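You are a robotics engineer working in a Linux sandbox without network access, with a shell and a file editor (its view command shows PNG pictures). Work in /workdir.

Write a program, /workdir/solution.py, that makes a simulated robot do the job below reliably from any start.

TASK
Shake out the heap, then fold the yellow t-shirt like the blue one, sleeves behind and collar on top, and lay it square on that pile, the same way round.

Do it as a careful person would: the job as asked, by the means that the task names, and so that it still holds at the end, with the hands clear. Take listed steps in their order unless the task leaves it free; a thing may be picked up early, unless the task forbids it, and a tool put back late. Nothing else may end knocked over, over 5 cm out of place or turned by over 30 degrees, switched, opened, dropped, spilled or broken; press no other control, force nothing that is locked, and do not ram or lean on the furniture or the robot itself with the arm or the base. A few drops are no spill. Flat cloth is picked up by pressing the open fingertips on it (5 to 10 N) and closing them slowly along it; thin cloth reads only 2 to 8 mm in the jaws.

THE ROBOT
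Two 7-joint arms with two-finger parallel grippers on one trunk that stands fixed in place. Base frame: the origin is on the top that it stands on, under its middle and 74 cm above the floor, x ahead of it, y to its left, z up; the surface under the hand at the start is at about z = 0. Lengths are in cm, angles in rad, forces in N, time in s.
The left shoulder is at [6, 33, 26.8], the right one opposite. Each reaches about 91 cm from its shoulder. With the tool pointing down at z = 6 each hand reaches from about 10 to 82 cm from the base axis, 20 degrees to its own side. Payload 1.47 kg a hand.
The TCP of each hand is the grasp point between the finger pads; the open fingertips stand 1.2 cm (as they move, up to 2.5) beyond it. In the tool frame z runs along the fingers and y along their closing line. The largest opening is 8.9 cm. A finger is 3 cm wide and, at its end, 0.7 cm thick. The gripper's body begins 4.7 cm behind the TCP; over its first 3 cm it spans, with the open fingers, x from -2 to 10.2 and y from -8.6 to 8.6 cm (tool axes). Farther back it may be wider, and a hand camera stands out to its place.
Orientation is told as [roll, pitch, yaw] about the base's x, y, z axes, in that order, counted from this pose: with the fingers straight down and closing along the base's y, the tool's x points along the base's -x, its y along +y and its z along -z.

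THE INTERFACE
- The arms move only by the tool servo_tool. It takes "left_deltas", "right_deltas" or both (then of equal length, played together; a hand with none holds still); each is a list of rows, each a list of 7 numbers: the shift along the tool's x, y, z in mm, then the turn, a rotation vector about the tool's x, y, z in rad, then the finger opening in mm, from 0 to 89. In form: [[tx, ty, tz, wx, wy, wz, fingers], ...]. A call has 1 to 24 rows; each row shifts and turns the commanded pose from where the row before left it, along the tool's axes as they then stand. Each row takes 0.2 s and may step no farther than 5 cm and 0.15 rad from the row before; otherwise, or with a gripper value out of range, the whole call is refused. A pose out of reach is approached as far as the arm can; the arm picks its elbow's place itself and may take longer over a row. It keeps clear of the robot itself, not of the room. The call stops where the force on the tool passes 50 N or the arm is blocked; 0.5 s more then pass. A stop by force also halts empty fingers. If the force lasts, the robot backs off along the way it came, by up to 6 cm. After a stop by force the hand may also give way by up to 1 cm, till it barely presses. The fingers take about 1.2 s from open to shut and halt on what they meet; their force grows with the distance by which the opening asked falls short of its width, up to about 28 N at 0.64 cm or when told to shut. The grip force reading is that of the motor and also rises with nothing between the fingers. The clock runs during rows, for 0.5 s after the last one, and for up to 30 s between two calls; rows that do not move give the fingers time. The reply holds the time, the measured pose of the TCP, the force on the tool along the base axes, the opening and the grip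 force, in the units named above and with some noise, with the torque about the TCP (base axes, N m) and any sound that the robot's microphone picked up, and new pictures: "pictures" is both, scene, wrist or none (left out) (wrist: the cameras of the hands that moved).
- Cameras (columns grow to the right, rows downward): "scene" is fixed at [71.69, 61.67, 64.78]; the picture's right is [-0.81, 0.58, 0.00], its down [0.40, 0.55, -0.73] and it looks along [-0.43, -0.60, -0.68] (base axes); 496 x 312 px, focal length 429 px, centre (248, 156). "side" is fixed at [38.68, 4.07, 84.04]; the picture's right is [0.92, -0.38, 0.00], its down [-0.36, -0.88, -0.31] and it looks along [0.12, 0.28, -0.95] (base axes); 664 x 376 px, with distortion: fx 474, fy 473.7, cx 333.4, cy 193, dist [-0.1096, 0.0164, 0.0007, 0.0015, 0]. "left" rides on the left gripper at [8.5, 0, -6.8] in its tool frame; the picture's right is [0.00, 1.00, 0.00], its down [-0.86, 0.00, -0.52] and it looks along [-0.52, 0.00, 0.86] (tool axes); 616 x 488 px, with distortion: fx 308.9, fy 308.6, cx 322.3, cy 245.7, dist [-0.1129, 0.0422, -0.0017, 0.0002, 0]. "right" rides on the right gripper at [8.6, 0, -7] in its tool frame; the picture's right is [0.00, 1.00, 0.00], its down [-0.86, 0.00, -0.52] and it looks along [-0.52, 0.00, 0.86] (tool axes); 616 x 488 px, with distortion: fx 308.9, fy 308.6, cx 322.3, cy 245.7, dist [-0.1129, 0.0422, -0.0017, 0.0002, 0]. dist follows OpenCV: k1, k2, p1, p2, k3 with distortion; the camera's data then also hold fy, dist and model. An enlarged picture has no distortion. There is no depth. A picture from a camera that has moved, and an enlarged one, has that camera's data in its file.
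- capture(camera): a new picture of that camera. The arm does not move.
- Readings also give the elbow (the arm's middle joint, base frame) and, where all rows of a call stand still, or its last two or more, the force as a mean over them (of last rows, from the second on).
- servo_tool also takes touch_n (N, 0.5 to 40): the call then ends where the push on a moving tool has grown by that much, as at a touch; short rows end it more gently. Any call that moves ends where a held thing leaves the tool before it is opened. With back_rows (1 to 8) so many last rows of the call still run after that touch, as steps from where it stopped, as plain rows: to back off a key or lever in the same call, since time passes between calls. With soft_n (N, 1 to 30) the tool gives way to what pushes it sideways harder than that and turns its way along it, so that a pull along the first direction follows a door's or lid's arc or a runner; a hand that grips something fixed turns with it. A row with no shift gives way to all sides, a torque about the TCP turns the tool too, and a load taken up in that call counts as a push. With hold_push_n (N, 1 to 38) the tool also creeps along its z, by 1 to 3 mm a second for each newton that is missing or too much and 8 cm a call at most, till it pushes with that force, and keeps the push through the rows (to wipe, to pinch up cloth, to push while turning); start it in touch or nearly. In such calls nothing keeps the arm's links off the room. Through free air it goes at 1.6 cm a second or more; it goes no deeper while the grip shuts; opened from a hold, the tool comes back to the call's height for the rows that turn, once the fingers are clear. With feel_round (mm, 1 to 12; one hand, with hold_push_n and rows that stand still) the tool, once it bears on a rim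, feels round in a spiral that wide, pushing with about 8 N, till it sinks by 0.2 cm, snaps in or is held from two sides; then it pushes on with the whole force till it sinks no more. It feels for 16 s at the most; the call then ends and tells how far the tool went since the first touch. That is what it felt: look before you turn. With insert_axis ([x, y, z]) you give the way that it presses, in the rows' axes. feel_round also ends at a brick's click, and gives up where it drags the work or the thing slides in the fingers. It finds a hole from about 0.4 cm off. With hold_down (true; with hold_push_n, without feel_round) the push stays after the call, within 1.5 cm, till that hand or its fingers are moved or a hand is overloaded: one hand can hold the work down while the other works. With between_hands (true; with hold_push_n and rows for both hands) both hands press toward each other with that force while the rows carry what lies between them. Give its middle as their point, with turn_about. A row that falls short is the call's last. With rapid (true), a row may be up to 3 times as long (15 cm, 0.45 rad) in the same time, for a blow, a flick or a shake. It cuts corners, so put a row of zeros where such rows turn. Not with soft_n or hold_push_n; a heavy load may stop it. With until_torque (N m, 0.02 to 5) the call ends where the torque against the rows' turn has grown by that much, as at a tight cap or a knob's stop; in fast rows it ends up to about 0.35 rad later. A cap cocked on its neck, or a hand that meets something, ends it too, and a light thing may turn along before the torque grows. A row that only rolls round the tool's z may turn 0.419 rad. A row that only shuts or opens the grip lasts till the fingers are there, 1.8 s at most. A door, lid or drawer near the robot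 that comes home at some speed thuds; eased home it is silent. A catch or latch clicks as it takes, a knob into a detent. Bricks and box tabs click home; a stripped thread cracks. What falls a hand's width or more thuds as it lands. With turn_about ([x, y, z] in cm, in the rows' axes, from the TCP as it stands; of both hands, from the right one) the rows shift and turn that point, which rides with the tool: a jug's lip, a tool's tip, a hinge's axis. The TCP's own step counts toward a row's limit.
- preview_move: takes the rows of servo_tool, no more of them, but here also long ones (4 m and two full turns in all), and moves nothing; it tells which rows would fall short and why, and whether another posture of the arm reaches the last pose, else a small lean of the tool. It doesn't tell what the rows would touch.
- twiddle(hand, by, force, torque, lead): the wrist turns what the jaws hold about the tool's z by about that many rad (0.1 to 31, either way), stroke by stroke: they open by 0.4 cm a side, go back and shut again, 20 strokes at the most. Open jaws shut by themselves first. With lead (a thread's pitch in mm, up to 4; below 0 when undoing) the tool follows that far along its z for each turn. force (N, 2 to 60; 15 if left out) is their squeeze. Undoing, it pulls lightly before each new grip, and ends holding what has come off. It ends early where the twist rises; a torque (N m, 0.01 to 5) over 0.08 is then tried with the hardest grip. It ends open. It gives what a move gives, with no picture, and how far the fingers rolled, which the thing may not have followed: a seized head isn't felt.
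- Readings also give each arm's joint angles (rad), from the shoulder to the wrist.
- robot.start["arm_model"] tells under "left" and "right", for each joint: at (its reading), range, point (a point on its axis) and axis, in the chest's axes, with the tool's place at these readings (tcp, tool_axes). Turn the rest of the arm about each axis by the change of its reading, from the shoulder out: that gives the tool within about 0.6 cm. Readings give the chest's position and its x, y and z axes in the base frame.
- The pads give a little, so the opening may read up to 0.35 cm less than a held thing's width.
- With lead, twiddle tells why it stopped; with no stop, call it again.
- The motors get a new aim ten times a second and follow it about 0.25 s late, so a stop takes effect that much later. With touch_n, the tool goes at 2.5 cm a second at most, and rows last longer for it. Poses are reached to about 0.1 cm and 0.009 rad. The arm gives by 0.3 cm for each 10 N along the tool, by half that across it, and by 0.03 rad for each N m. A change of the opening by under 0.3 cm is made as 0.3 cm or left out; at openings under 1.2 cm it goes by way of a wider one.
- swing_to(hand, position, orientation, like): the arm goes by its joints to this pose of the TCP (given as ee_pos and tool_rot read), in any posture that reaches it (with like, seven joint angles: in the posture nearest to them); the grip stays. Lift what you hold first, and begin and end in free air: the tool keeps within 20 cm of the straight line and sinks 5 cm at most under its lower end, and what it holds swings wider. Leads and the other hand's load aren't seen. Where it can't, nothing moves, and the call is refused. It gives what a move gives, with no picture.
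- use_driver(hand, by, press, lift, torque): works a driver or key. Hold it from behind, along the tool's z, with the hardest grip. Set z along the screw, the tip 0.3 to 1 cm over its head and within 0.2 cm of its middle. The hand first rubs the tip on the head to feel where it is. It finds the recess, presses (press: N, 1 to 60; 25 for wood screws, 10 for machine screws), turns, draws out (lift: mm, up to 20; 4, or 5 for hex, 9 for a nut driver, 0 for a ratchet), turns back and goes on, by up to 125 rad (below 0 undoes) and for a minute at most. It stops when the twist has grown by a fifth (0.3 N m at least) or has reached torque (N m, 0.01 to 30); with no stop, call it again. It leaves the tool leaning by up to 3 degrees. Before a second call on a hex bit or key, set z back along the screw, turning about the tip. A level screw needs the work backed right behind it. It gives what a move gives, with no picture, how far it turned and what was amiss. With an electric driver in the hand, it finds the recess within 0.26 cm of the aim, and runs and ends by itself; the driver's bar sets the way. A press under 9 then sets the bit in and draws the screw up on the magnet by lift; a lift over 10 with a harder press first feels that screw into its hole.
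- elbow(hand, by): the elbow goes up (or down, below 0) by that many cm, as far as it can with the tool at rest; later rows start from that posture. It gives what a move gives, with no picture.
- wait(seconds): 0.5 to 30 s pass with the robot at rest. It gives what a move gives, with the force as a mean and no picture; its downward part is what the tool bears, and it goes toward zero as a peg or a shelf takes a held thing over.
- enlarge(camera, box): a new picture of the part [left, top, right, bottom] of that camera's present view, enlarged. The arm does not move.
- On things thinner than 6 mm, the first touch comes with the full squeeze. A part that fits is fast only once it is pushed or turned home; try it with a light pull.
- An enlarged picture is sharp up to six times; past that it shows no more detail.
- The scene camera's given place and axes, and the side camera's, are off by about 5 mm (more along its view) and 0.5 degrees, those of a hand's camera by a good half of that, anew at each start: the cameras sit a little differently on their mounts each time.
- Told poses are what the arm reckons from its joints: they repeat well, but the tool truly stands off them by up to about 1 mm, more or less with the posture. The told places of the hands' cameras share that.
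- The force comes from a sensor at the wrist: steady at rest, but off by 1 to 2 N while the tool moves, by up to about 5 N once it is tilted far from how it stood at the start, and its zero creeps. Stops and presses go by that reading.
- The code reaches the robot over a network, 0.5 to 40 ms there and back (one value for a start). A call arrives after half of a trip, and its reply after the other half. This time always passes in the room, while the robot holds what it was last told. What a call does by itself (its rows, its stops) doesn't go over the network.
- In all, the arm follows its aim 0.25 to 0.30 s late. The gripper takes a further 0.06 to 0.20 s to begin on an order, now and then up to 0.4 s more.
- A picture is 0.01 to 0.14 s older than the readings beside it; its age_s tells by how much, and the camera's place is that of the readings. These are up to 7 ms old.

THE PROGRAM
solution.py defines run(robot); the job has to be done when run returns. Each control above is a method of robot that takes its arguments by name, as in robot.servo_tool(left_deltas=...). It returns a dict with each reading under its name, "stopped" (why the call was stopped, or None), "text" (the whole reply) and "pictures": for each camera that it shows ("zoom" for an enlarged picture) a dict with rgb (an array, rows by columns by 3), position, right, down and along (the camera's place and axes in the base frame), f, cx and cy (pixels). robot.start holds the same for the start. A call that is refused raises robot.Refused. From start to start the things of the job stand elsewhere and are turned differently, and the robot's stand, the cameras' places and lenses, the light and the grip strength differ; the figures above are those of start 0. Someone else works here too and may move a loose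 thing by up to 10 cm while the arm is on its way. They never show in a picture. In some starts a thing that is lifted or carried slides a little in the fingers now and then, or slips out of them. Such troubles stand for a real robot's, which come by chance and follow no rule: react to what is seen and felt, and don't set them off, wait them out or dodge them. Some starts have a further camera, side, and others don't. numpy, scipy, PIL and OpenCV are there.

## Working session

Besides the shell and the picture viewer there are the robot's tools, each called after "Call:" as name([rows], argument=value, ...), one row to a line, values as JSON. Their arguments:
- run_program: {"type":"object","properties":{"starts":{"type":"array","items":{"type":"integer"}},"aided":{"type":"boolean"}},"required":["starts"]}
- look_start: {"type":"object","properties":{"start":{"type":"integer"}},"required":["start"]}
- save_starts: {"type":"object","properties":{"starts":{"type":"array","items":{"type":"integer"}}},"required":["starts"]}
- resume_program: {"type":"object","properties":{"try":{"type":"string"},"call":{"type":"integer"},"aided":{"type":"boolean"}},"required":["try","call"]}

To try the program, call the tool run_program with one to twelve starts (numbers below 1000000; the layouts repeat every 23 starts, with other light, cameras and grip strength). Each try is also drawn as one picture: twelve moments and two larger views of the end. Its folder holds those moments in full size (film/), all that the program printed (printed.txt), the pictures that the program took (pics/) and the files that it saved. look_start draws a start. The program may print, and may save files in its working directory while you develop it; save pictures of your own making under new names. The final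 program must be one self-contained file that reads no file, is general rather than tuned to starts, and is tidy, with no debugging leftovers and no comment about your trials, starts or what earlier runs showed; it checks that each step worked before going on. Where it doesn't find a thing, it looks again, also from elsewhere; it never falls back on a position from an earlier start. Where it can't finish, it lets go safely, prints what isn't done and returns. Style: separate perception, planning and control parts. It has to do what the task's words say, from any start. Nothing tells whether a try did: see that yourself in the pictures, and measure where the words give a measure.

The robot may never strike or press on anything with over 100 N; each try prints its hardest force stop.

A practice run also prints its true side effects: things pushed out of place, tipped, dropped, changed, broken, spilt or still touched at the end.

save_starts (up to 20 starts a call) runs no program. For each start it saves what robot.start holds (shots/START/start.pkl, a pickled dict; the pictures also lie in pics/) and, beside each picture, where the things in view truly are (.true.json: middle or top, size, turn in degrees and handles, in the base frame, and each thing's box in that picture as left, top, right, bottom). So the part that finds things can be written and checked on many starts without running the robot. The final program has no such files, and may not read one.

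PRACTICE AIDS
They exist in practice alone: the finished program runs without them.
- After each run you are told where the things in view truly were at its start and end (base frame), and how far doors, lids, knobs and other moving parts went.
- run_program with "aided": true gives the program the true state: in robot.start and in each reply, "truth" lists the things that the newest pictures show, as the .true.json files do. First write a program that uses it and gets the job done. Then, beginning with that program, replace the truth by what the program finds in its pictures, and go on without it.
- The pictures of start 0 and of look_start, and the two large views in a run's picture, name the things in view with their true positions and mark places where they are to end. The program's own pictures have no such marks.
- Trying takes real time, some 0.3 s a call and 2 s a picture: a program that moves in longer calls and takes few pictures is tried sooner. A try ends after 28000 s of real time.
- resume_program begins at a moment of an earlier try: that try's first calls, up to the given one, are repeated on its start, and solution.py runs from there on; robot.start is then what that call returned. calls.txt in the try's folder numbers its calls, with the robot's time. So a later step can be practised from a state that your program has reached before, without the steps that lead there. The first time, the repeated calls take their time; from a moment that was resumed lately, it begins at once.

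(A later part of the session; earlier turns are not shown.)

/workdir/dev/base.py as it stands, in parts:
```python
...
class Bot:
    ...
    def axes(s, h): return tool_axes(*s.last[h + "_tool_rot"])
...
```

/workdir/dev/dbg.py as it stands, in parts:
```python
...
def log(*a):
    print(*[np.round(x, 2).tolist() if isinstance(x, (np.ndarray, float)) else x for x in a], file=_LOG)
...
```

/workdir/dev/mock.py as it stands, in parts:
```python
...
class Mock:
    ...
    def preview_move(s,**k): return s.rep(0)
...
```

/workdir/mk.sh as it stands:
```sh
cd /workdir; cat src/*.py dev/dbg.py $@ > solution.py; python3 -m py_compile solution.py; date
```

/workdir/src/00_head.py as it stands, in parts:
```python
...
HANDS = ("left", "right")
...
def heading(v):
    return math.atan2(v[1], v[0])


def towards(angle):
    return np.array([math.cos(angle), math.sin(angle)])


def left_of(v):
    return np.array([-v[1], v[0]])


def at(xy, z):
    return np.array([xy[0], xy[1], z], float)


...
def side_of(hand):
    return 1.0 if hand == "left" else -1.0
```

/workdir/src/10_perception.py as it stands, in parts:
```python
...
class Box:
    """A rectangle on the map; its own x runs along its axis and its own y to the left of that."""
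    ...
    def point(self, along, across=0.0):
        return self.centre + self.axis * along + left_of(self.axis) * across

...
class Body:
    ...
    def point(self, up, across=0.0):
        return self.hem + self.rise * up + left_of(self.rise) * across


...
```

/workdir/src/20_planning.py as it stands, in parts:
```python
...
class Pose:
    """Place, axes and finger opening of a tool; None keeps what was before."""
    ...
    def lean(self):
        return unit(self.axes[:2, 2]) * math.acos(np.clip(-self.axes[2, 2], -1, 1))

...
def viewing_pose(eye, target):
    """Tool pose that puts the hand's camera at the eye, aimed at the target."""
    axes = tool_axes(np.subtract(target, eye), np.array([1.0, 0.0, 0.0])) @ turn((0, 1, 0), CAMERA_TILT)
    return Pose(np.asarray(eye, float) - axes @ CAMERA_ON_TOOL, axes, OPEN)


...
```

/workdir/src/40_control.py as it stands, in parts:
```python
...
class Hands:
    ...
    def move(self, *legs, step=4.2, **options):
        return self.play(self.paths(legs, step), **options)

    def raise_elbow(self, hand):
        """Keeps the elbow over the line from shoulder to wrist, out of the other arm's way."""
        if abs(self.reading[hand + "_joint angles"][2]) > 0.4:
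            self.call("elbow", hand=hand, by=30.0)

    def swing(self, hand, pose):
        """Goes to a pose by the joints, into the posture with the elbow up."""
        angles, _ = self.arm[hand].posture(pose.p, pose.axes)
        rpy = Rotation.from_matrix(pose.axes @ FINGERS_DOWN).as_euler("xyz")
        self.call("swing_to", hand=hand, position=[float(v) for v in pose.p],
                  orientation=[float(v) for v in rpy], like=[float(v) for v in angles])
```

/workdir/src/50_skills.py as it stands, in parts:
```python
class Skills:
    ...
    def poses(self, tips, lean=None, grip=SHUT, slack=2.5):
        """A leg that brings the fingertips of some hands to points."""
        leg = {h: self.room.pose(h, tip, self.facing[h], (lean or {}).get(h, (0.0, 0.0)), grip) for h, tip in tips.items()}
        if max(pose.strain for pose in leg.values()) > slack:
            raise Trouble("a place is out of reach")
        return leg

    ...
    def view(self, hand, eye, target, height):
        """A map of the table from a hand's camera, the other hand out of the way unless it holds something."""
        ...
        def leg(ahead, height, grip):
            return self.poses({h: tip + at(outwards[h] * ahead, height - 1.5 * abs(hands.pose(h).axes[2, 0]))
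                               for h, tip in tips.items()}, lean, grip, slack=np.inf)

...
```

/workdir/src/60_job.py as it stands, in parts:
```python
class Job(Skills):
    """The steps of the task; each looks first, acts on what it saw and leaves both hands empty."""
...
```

View /workdir/view/a.png

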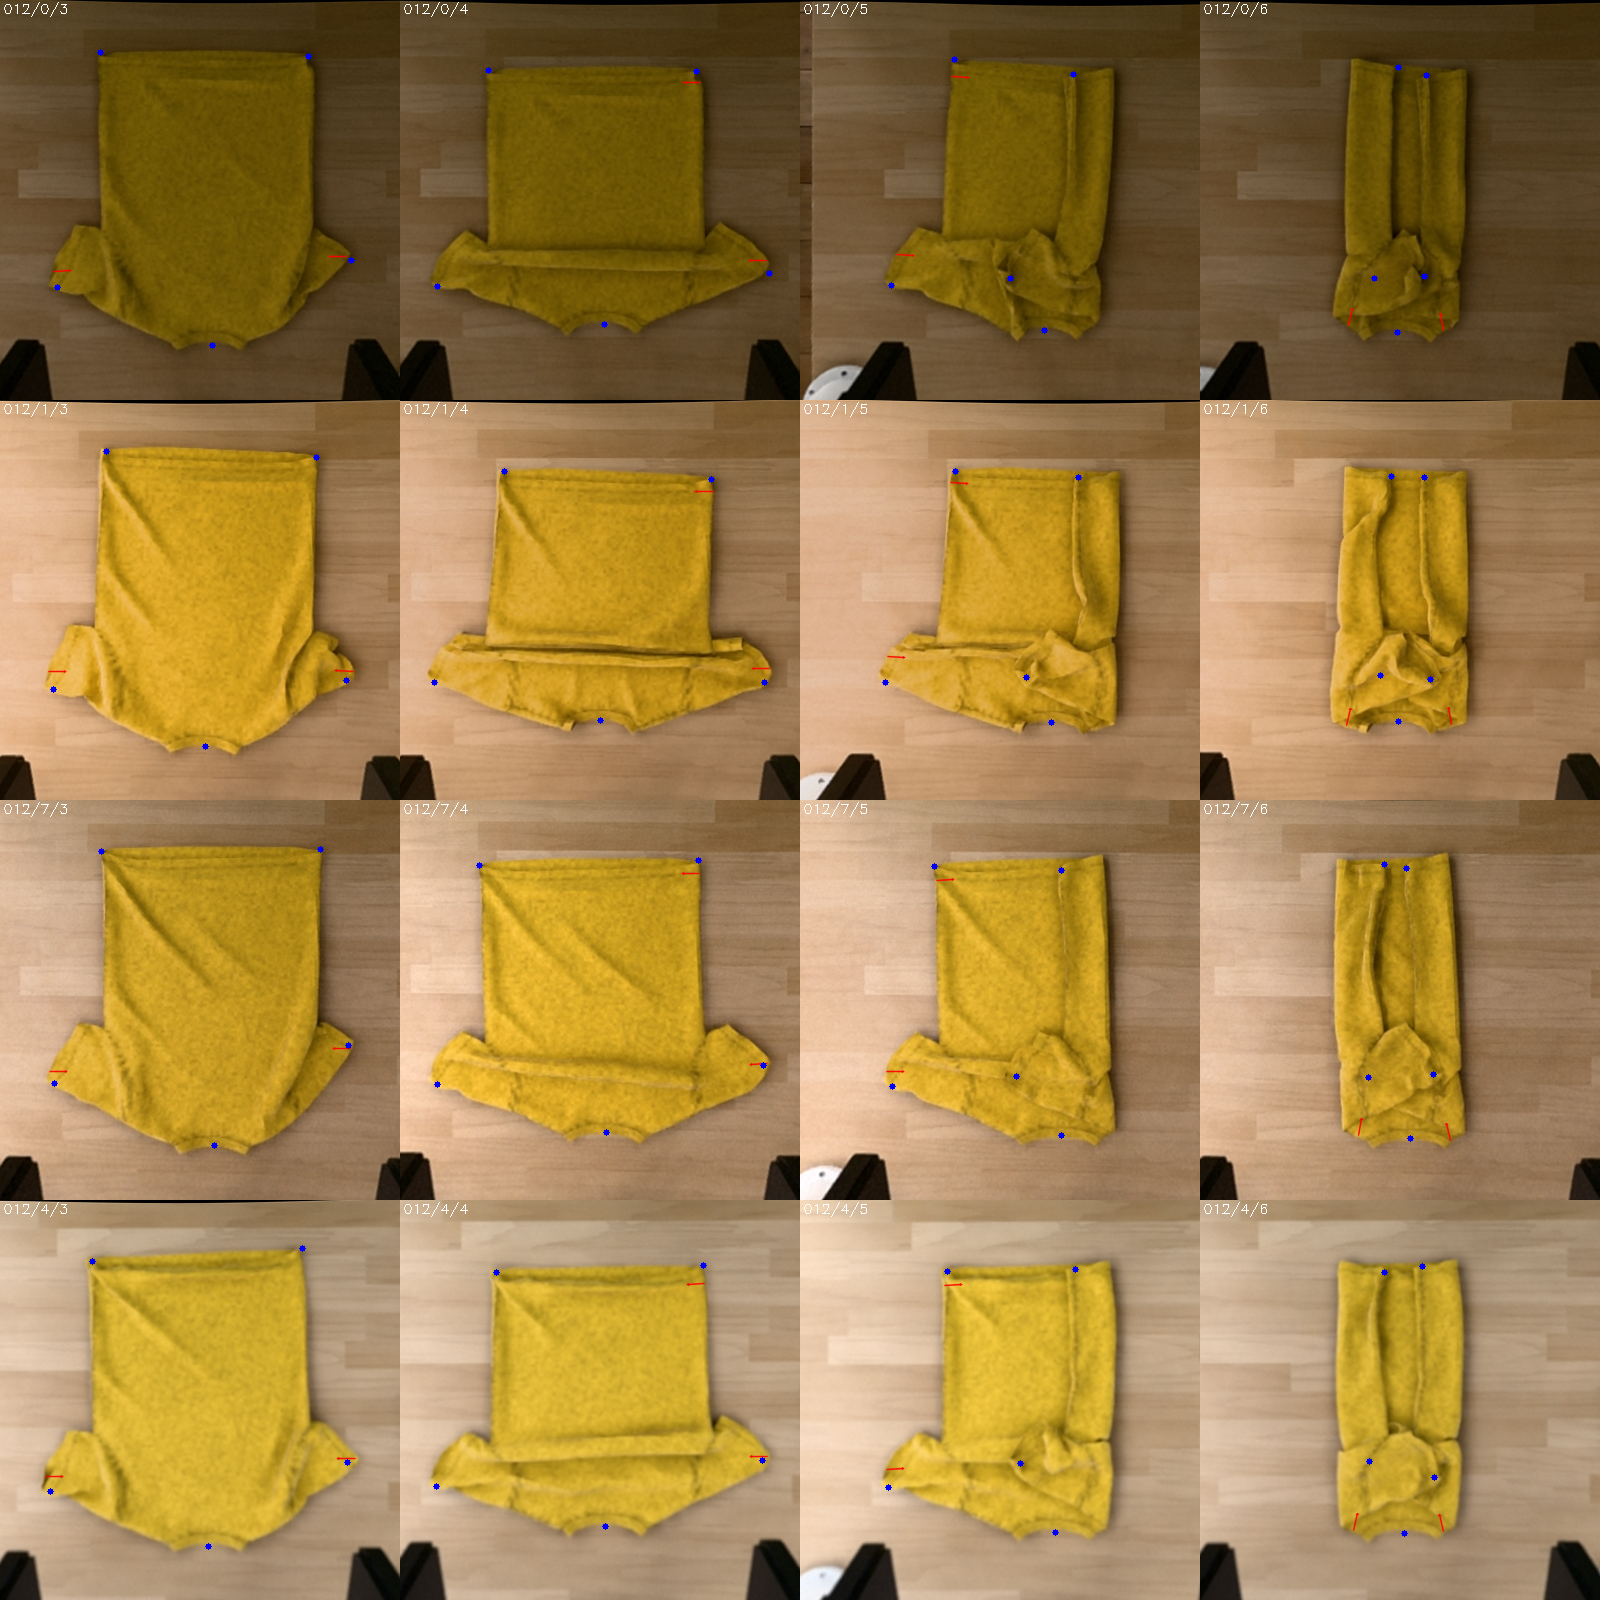

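```bash
cd /workdir; cp -r src /tmp/src_012; cat > dev/e8.py <<'E'

def long_rows(H, hand, poses):
    before, rows = H.pose(hand), []
    for pose in poses:
        shift = before.axes.T @ (pose.p - before.p) * 10
        rot = Rotation.from_matrix(before.axes.T @ pose.axes).as_rotvec()
        rows.append([float(v) for v in (*shift, *rot, pose.grip)]); before = pose
    return rows

def run(robot):
    import itertools
    J = Job(robot); H = J.hands; J.room.wall = 71.4
    H.move({h: Pose((min(p[0], 36.0), side_of(h) * max(side_of(h) * p[1], 22.0), 30.0)) for h in HANDS for p in [H.pose(h).p]})
    H.swing("right", viewing_pose((36, -30, 44), (33, -38, 0)))
    H.swing("left", viewing_pose((42, 22, 42), (50, 22, 0)))
    J.view("left", (50, 0, 36), (43, 0), 0.0)
    packet = Box(np.array([49.0, -3.0]), towards(0.0), 20.5, 17.5)
    spots = {"left": (6.2, 6.5), "right": (6.2, -6.5)}
    hang, top = 16.5, 4.2
    def over(box, back, z, lean, slant, tilt=0.0):
        J.facing = {h: heading(box.axis) - math.pi / 2 + slant[h] for h in HANDS}
        le = {h: -left_of(box.axis) * lean[h] - box.axis * tilt for h in HANDS}
        return J.poses({h: at(box.point(a - back, c), z) for h, (a, c) in spots.items()}, le, slack=np.inf)
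    l0 = dict(left=0.3, right=-0.05)
    H.move(over(packet, 8, 22, l0, dict(left=0.3, right=0.0)), over(packet, 0, 16, l0, dict(left=0.3, right=0.0)))
    piles = [(25.5, -39.3, -0.1), (25.5, -39.3, 0.15), (25.2, -49, -0.14), (27.3, -50.5, 0.16), (32.5, -45, 0.08), (33.5, -50, -0.15)]
    for sl, tilt, (ll, lr) in itertools.product((0.0, 0.4), (0.5, 0.8), ((0.5, 0.3), (0.7, 0.3))):
        slant = dict(left=sl, right=0.0); l1 = dict(left=ll, right=lr)
        for x, y, a in piles:
            pile = Box(np.array([x, y]), towards(a), 20.5, 17.5)
            clear = top + hang + 3
            legs = [over(packet, 0, 1, l0, slant), over(packet, 0.6 * hang, clear, l0, slant), over(pile, 0.3 * hang, clear, l1, slant, 0.5 * tilt), over(pile, hang - 1, clear, l1, slant, tilt)]
            legs += [over(pile, hang - 1 - way, top + 1.3 + z, l1, slant, tilt * z / hang) for way, z in [(0.42 * hang, 0.6 * hang), (0.78 * hang, 0.26 * hang), (hang - 1, 0), (hang + 2.5, 1)]]
            t = _time.time()
            try:
                r = robot.preview_move(**{h + "_deltas": long_rows(H, h, [leg[h] for leg in legs]) for h in HANDS})
            except robot.Refused as e:
                log("refused", e); continue
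            log("sl", sl, "tilt", tilt, "lean", ll, lr, "pile", x, y, a, "strain", max(leg[h].strain for leg in legs for h in HANDS), "leanL", legs[3]["left"].lean, legs[6]["left"].lean, "w", _time.time() - t, list(r.keys()), "\n    ", r["text"].replace("\n", " | ")[:700])
E
sh mk.sh dev/e8.py
```

```text
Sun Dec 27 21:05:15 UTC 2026
```

Call:
run_program(starts=[0])

```text
start 0: the program ran to its end; ended at 21 s after 55 calls; force stops 0; side effects: none; picture: runs/013_start0/film.png
truly, at the start (base frame, cm): yellow t-shirt middle [55.0, 26.9, 3.2], its own corners (two of the hem, then the upper outer ends) [[47.2, 27.6, 0.1], [54.4, 27.3, 0.1], [58.4, 16.3, 0.1], [50.8, 35.3, 0.1]], the middle of its top edge [63.0, 23.3, 0.5], 20% lying open
truly, at the end (base frame, cm): yellow t-shirt middle [55.0, 26.9, 3.2], its own corners (two of the hem, then the upper outer ends) [[47.2, 27.6, 0.1], [54.4, 27.3, 0.1], [58.4, 16.3, 0.1], [50.8, 35.3, 0.1]], the middle of its top edge [63.0, 23.3, 0.5], 20% lying open; checked napkin middle [54.8, -50.4, 2.2], its own corners [[63.6, -44.7, 0.1], [57.5, -55.5, 0.1], [56.9, -58.0, 0.1], [44.1, -38.5, 0.1]], 26% lying open
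```

```bash
cd /workdir; grep -v "joints allow" runs/013_start0/log.txt | cut -c1-420 | head -60
```

```text
#1 servo 8  t=2.4 w=4 l p 36.0,37.3,30.0 F -0.1,0.2,0.0 w 8.87 g 0 q 1.1,-1.0,-0.8,2.3,-0.6,1.6,-2.6 | r p 36.0,-22.1,30.0 F -0.2,0.0,0.1 w 8.87 g 0 q 0.3,-0.6,0.0,2.3,0.0,1.4,-2.8 
#2 swing 0 {'hand': 'right'} t=6.4 w=9 r p 31.6,-31.8,34.1 F 0.3,0.2,0.2 w 8.87 g 0 q 0.1,-1.2,0.1,2.7,-0.2,1.2,0.2 
#3 swing 0 {'hand': 'left'} t=10.8 w=15 l p 40.2,22.0,31.1 F 0.4,0.0,-0.3 w 8.87 g 0 q 0.3,-0.9,0.1,2.8,-0.3,0.6,0.6 
#4 servo 6  t=13.3 w=18 l p 44.3,0.0,26.6 F 0.2,-0.3,0.0 w 8.87 g 0 q 0.3,-0.1,0.5,2.1,-0.3,0.9,0.9 | r p 31.0,-38.0,28.2 F 0.1,0.2,-0.2 w 8.87 g 0 q 0.1,-0.8,-0.2,2.5,-0.2,1.4,-0.0 
#5 elbow 0 {'hand': 'left', 'by': 30.0} t=14.2 w=19 l p 44.3,0.0,26.6 F 0.2,-0.5,-0.1 w 8.87 g 0 q 0.3,-0.1,0.5,2.1,-0.3,0.9,0.9 
     ! left hand out of reach, approached as far as the arm can: row 1
#6 pic left
#7 servo 15  t=18.7 w=25 l p 55.2,4.2,18.9 F 0.1,-0.1,0.1 w 0.00 g 18 q 0.3,0.3,0.2,1.9,0.3,0.9,-1.0 | r p 55.3,-9.6,18.6 F -0.1,0.1,-0.1 w 0.00 g 23 q 0.0,0.3,0.4,1.8,-0.1,1.0,2.1 
sl 0.0 tilt 0.5 lean 0.5 0.3 pile 25.5 -39.3 -0.1 strain 0.0 leanL [-0.55, -0.45] [-0.05, -0.5] w 0.9 ['stopped', 'text', 'every row is in reach', 'pictures'] 
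     every row is in reach
sl 0.0 tilt 0.5 lean 0.5 0.3 pile 25.5 -39.3 0.15 strain 0.0 leanL [-0.4, -0.55] [0.05, -0.5] w 0.44 ['stopped', 'text', 'every row is in reach', 'pictures'] 
     every row is in reach
sl 0.0 tilt 0.5 lean 0.5 0.3 pile 25.2 -49 -0.14 strain 0.0 leanL [-0.5, -0.45] [-0.05, -0.5] w 0.44 ['stopped', 'text', 'every row is in reach', 'pictures'] 
     every row is in reach
sl 0.0 tilt 0.5 lean 0.5 0.3 pile 27.3 -50.5 0.16 strain 0.0 leanL [-0.4, -0.6] [0.1, -0.5] w 0.51 ['stopped', 'text', 'every row is in reach', 'pictures'] 
     every row is in reach
sl 0.0 tilt 0.5 lean 0.5 0.3 pile 32.5 -45 0.08 strain 0.0 leanL [-0.45, -0.55] [0.05, -0.5] w 0.58 ['stopped', 'text', 'every row is in reach', 'pictures'] 
     every row is in reach
sl 0.0 tilt 0.5 lean 0.5 0.3 pile 33.5 -50 -0.15 strain 0.0 leanL [-0.45, -0.6] [0.05, -0.65] w 0.54 ['stopped', 'text', 'every row is in reach', 'pictures'] 
     every row is in reach
sl 0.0 tilt 0.5 lean 0.7 0.3 pile 25.5 -39.3 -0.1 strain 0.0 leanL [-0.55, -0.65] [-0.05, -0.7] w 0.45 ['stopped', 'text', 'every row is in reach', 'pictures'] 
     every row is in reach
sl 0.0 tilt 0.5 lean 0.7 0.3 pile 25.5 -39.3 0.15 strain 0.0 leanL [-0.4, -0.75] [0.1, -0.7] w 0.54 ['stopped', 'text', 'every row is in reach', 'pictures'] 
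     every row is in reach
sl 0.0 tilt 0.5 lean 0.7 0.3 pile 25.2 -49 -0.14 strain 0.0 leanL [-0.6, -0.6] [-0.1, -0.7] w 0.54 ['stopped', 'text', 'every row is in reach', 'pictures'] 
     every row is in reach
sl 0.0 tilt 0.5 lean 0.7 0.3 pile 27.3 -50.5 0.16 strain 0.0 leanL [-0.4, -0.75] [0.1, -0.7] w 0.55 ['stopped', 'text', 'every row is in reach', 'pictures'] 
     every row is in reach
sl 0.0 tilt 0.5 lean 0.7 0.3 pile 32.5 -45 0.08 strain 0.0 leanL [-0.45, -0.75] [0.05, -0.7] w 0.42 ['stopped', 'text', 'every row is in reach', 'pictures'] 
     every row is in reach
sl 0.0 tilt 0.5 lean 0.7 0.3 pile 33.5 -50 -0.15 strain 0.0 leanL [-0.6, -0.65] [-0.05, -0.7] w 0.55 ['stopped', 'text', 'every row is in reach', 'pictures'] 
     every row is in reach
sl 0.0 tilt 0.8 lean 0.5 0.3 pile 25.5 -39.3 -0.1 strain 0.0 leanL [-0.85, -0.4] [-0.05, -0.5] w 0.61 ['stopped', 'text', 'every row is in reach', 'pictures'] 
     every row is in reach
sl 0.0 tilt 0.8 lean 0.5 0.3 pile 25.5 -39.3 0.15 strain 0.0 leanL [-0.7, -0.6] [0.05, -0.5] w 0.56 ['stopped', 'text', 'every row is in reach', 'pictures'] 
     every row is in reach
sl 0.0 tilt 0.8 lean 0.5 0.3 pile 25.2 -49 -0.14 strain 0.0 leanL [-0.8, -0.55] [-0.05, -0.5] w 0.52 ['stopped', 'text', 'every row is in reach', 'pictures'] 
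     every row is in reach
sl 0.0 tilt 0.8 lean 0.5 0.3 pile 27.3 -50.5 0.16 strain 0.0 leanL [-0.65, -0.65] [0.1, -0.5] w 0.58 ['stopped', 'text', 'every row is in reach', 'pictures'] 
     every row is in reach
sl 0.0 tilt 0.8 lean 0.5 0.3 pile 32.5 -45 0.08 strain 0.0 leanL [-0.75, -0.6] [0.05, -0.5] w 0.53 ['stopped', 'text', 'every row is in reach', 'pictures'] 
     every row is in reach
sl 0.0 tilt 0.8 lean 0.5 0.3 pile 33.5 -50 -0.15 strain 0.0 leanL [-0.7, -0.7] [0.05, -0.65] w 0.61 ['stopped', 'text', 'every row is in reach', 'pictures'] 
     every row is in reach
sl 0.0 tilt 0.8 lean 0.7 0.3 pile 25.5 -39.3 -0.1 strain 0.0 leanL [-0.8, -0.6] [-0.05, -0.7] w 0.59 ['stopped', 'text', 'every row is in reach', 'pictures'] 
     every row is in reach
sl 0.0 tilt 0.8 lean 0.7 0.3 pile 25.5 -39.3 0.15 strain 0.0 leanL [-0.65, -0.75] [0.1, -0.7] w 0.57 ['stopped', 'text', 'every row is in reach', 'pictures'] 
     every row is in reach
sl 0.0 tilt 0.8 lean 0.7 0.3 pile 25.2 -49 -0.14 strain 0.0 leanL [-0.8, -0.6] [-0.1, -0.7] w 0.58 ['stopped', 'text', 'every row is in reach', 'pictures'] 
     every row is in reach
sl 0.0 tilt 0.8 lean 0.7 0.3 pile 27.3 -50.5 0.16 strain 0.0 leanL [-0.65, -0.75] [0.1, -0.7] w 0.62 ['stopped', 'text', 'every row is in reach', 'pictures'] 
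     every row is in reach
sl 0.0 tilt 0.8 lean 0.7 0.3 pile 32.5 -45 0.08 strain 0.0 leanL [-0.7, -0.7] [0.05, -0.7] w 0.53 ['stopped', 'text', 'every row is in reach', 'pictures'] 
     every row is in reach
sl 0.0 tilt 0.8 lean 0.7 0.3 pile 33.5 -50 -0.15 strain 0.0 leanL [-0.7, -0.7] [-0.05, -0.7] w 0.59 ['stopped', 'text', 'every row is in reach', 'pictures'] 
     every row is in reach
sl 0.4 tilt 0.5 lean 0.5 0.3 pile 25.5 -39.3 -0.1 strain 0.0 leanL [-0.55, -0.45] [-0.05, -0.5] w 0.56 ['stopped', 'text', 'every row is in reach', 'pictures'] 
     every row is in reach
sl 0.4 tilt 0.5 lean 0.5 0.3 pile 25.5 -39.3 0.15 strain 0.0 leanL [-0.4, -0.55] [0.05, -0.5] w 0.54 ['stopped', 'text', 'every row is in reach', 'pictures'] 
     every row is in reach
```

```bash
cd /workdir; grep -c "every row is in reach$" runs/013_start0/log.txt; grep "^     " runs/013_start0/log.txt | grep -v "every row\|joints allow" | cut -c1-300; python3 - <<'E'
s=open('/workdir/dev/e8.py').read()
a=s.index("    for sl, tilt")
s=s[:a]+'''    for sl, tilt, ll, lr in [(0.0, 0.5, 0.5, 0.3), (0.4, 0.5, 0.5, 0.3), (0.4, 0.8, 0.55, 0.3), (0.0, 0.8, 0.7, 0.3)]:
        slant = dict(left=sl, right=0.0); l1 = dict(left=ll, right=lr)
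        for x, y, a in piles:
            pile = Box(np.array([x, y]), towards(a), 20.5, 17.5)
            clear = top + hang + 3
            log("==== sl", sl, "tilt", tilt, "lean", ll, lr, "pile", x, y, a)
            legs = [over(packet, 0, 5, l0, slant), over(packet, 0.6 * hang, clear, l0, slant), over(pile, 0.3 * hang, clear, l1, slant, 0.5 * tilt), over(pile, hang - 1, clear, l1, slant, tilt)]
            lay = [over(pile, hang - 1 - way, top + 2.3 + z, l1, slant, tilt * z / hang) for way, z in [(0.42 * hang, 0.6 * hang), (0.78 * hang, 0.26 * hang), (hang - 1, 0), (hang + 2.5, 1)]]
            try:
                H.move(*legs); H.move(*lay)
            except Trouble as e:
                log("TROUBLE", e)
            try:
                H.move({h: Pose(at(H.pose(h).p, 22)) for h in HANDS}, {"left": Pose((38, -15, 25))}, over(packet, 8, 22, l0, slant))
                for h in HANDS: H.raise_elbow(h)
            except Trouble as e:
                log("TROUBLE2", e)
'''
open('/workdir/dev/e8.py','w').write(s)
E
sh mk.sh dev/e8.py
```

```text
48
     ! left hand out of reach, approached as far as the arm can: row 1
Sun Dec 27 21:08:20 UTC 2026
```

Call:
run_program(starts=[0])

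```text
start 0: the program ran to its end; ended at 401 s after 131 calls; force stops 0; side effects: none; picture: runs/014_start0/film.png
truly, at the start (base frame, cm): yellow t-shirt middle [55.0, 26.9, 3.2], its own corners (two of the hem, then the upper outer ends) [[47.2, 27.6, 0.1], [54.4, 27.3, 0.1], [58.4, 16.3, 0.1], [50.8, 35.3, 0.1]], the middle of its top edge [63.0, 23.3, 0.5], 20% lying open
truly, at the end (base frame, cm): yellow t-shirt middle [55.0, 26.9, 3.2], its own corners (two of the hem, then the upper outer ends) [[47.2, 27.6, 0.1], [54.4, 27.3, 0.1], [58.4, 16.3, 0.1], [50.8, 35.3, 0.1]], the middle of its top edge [63.0, 23.3, 0.5], 20% lying open
```

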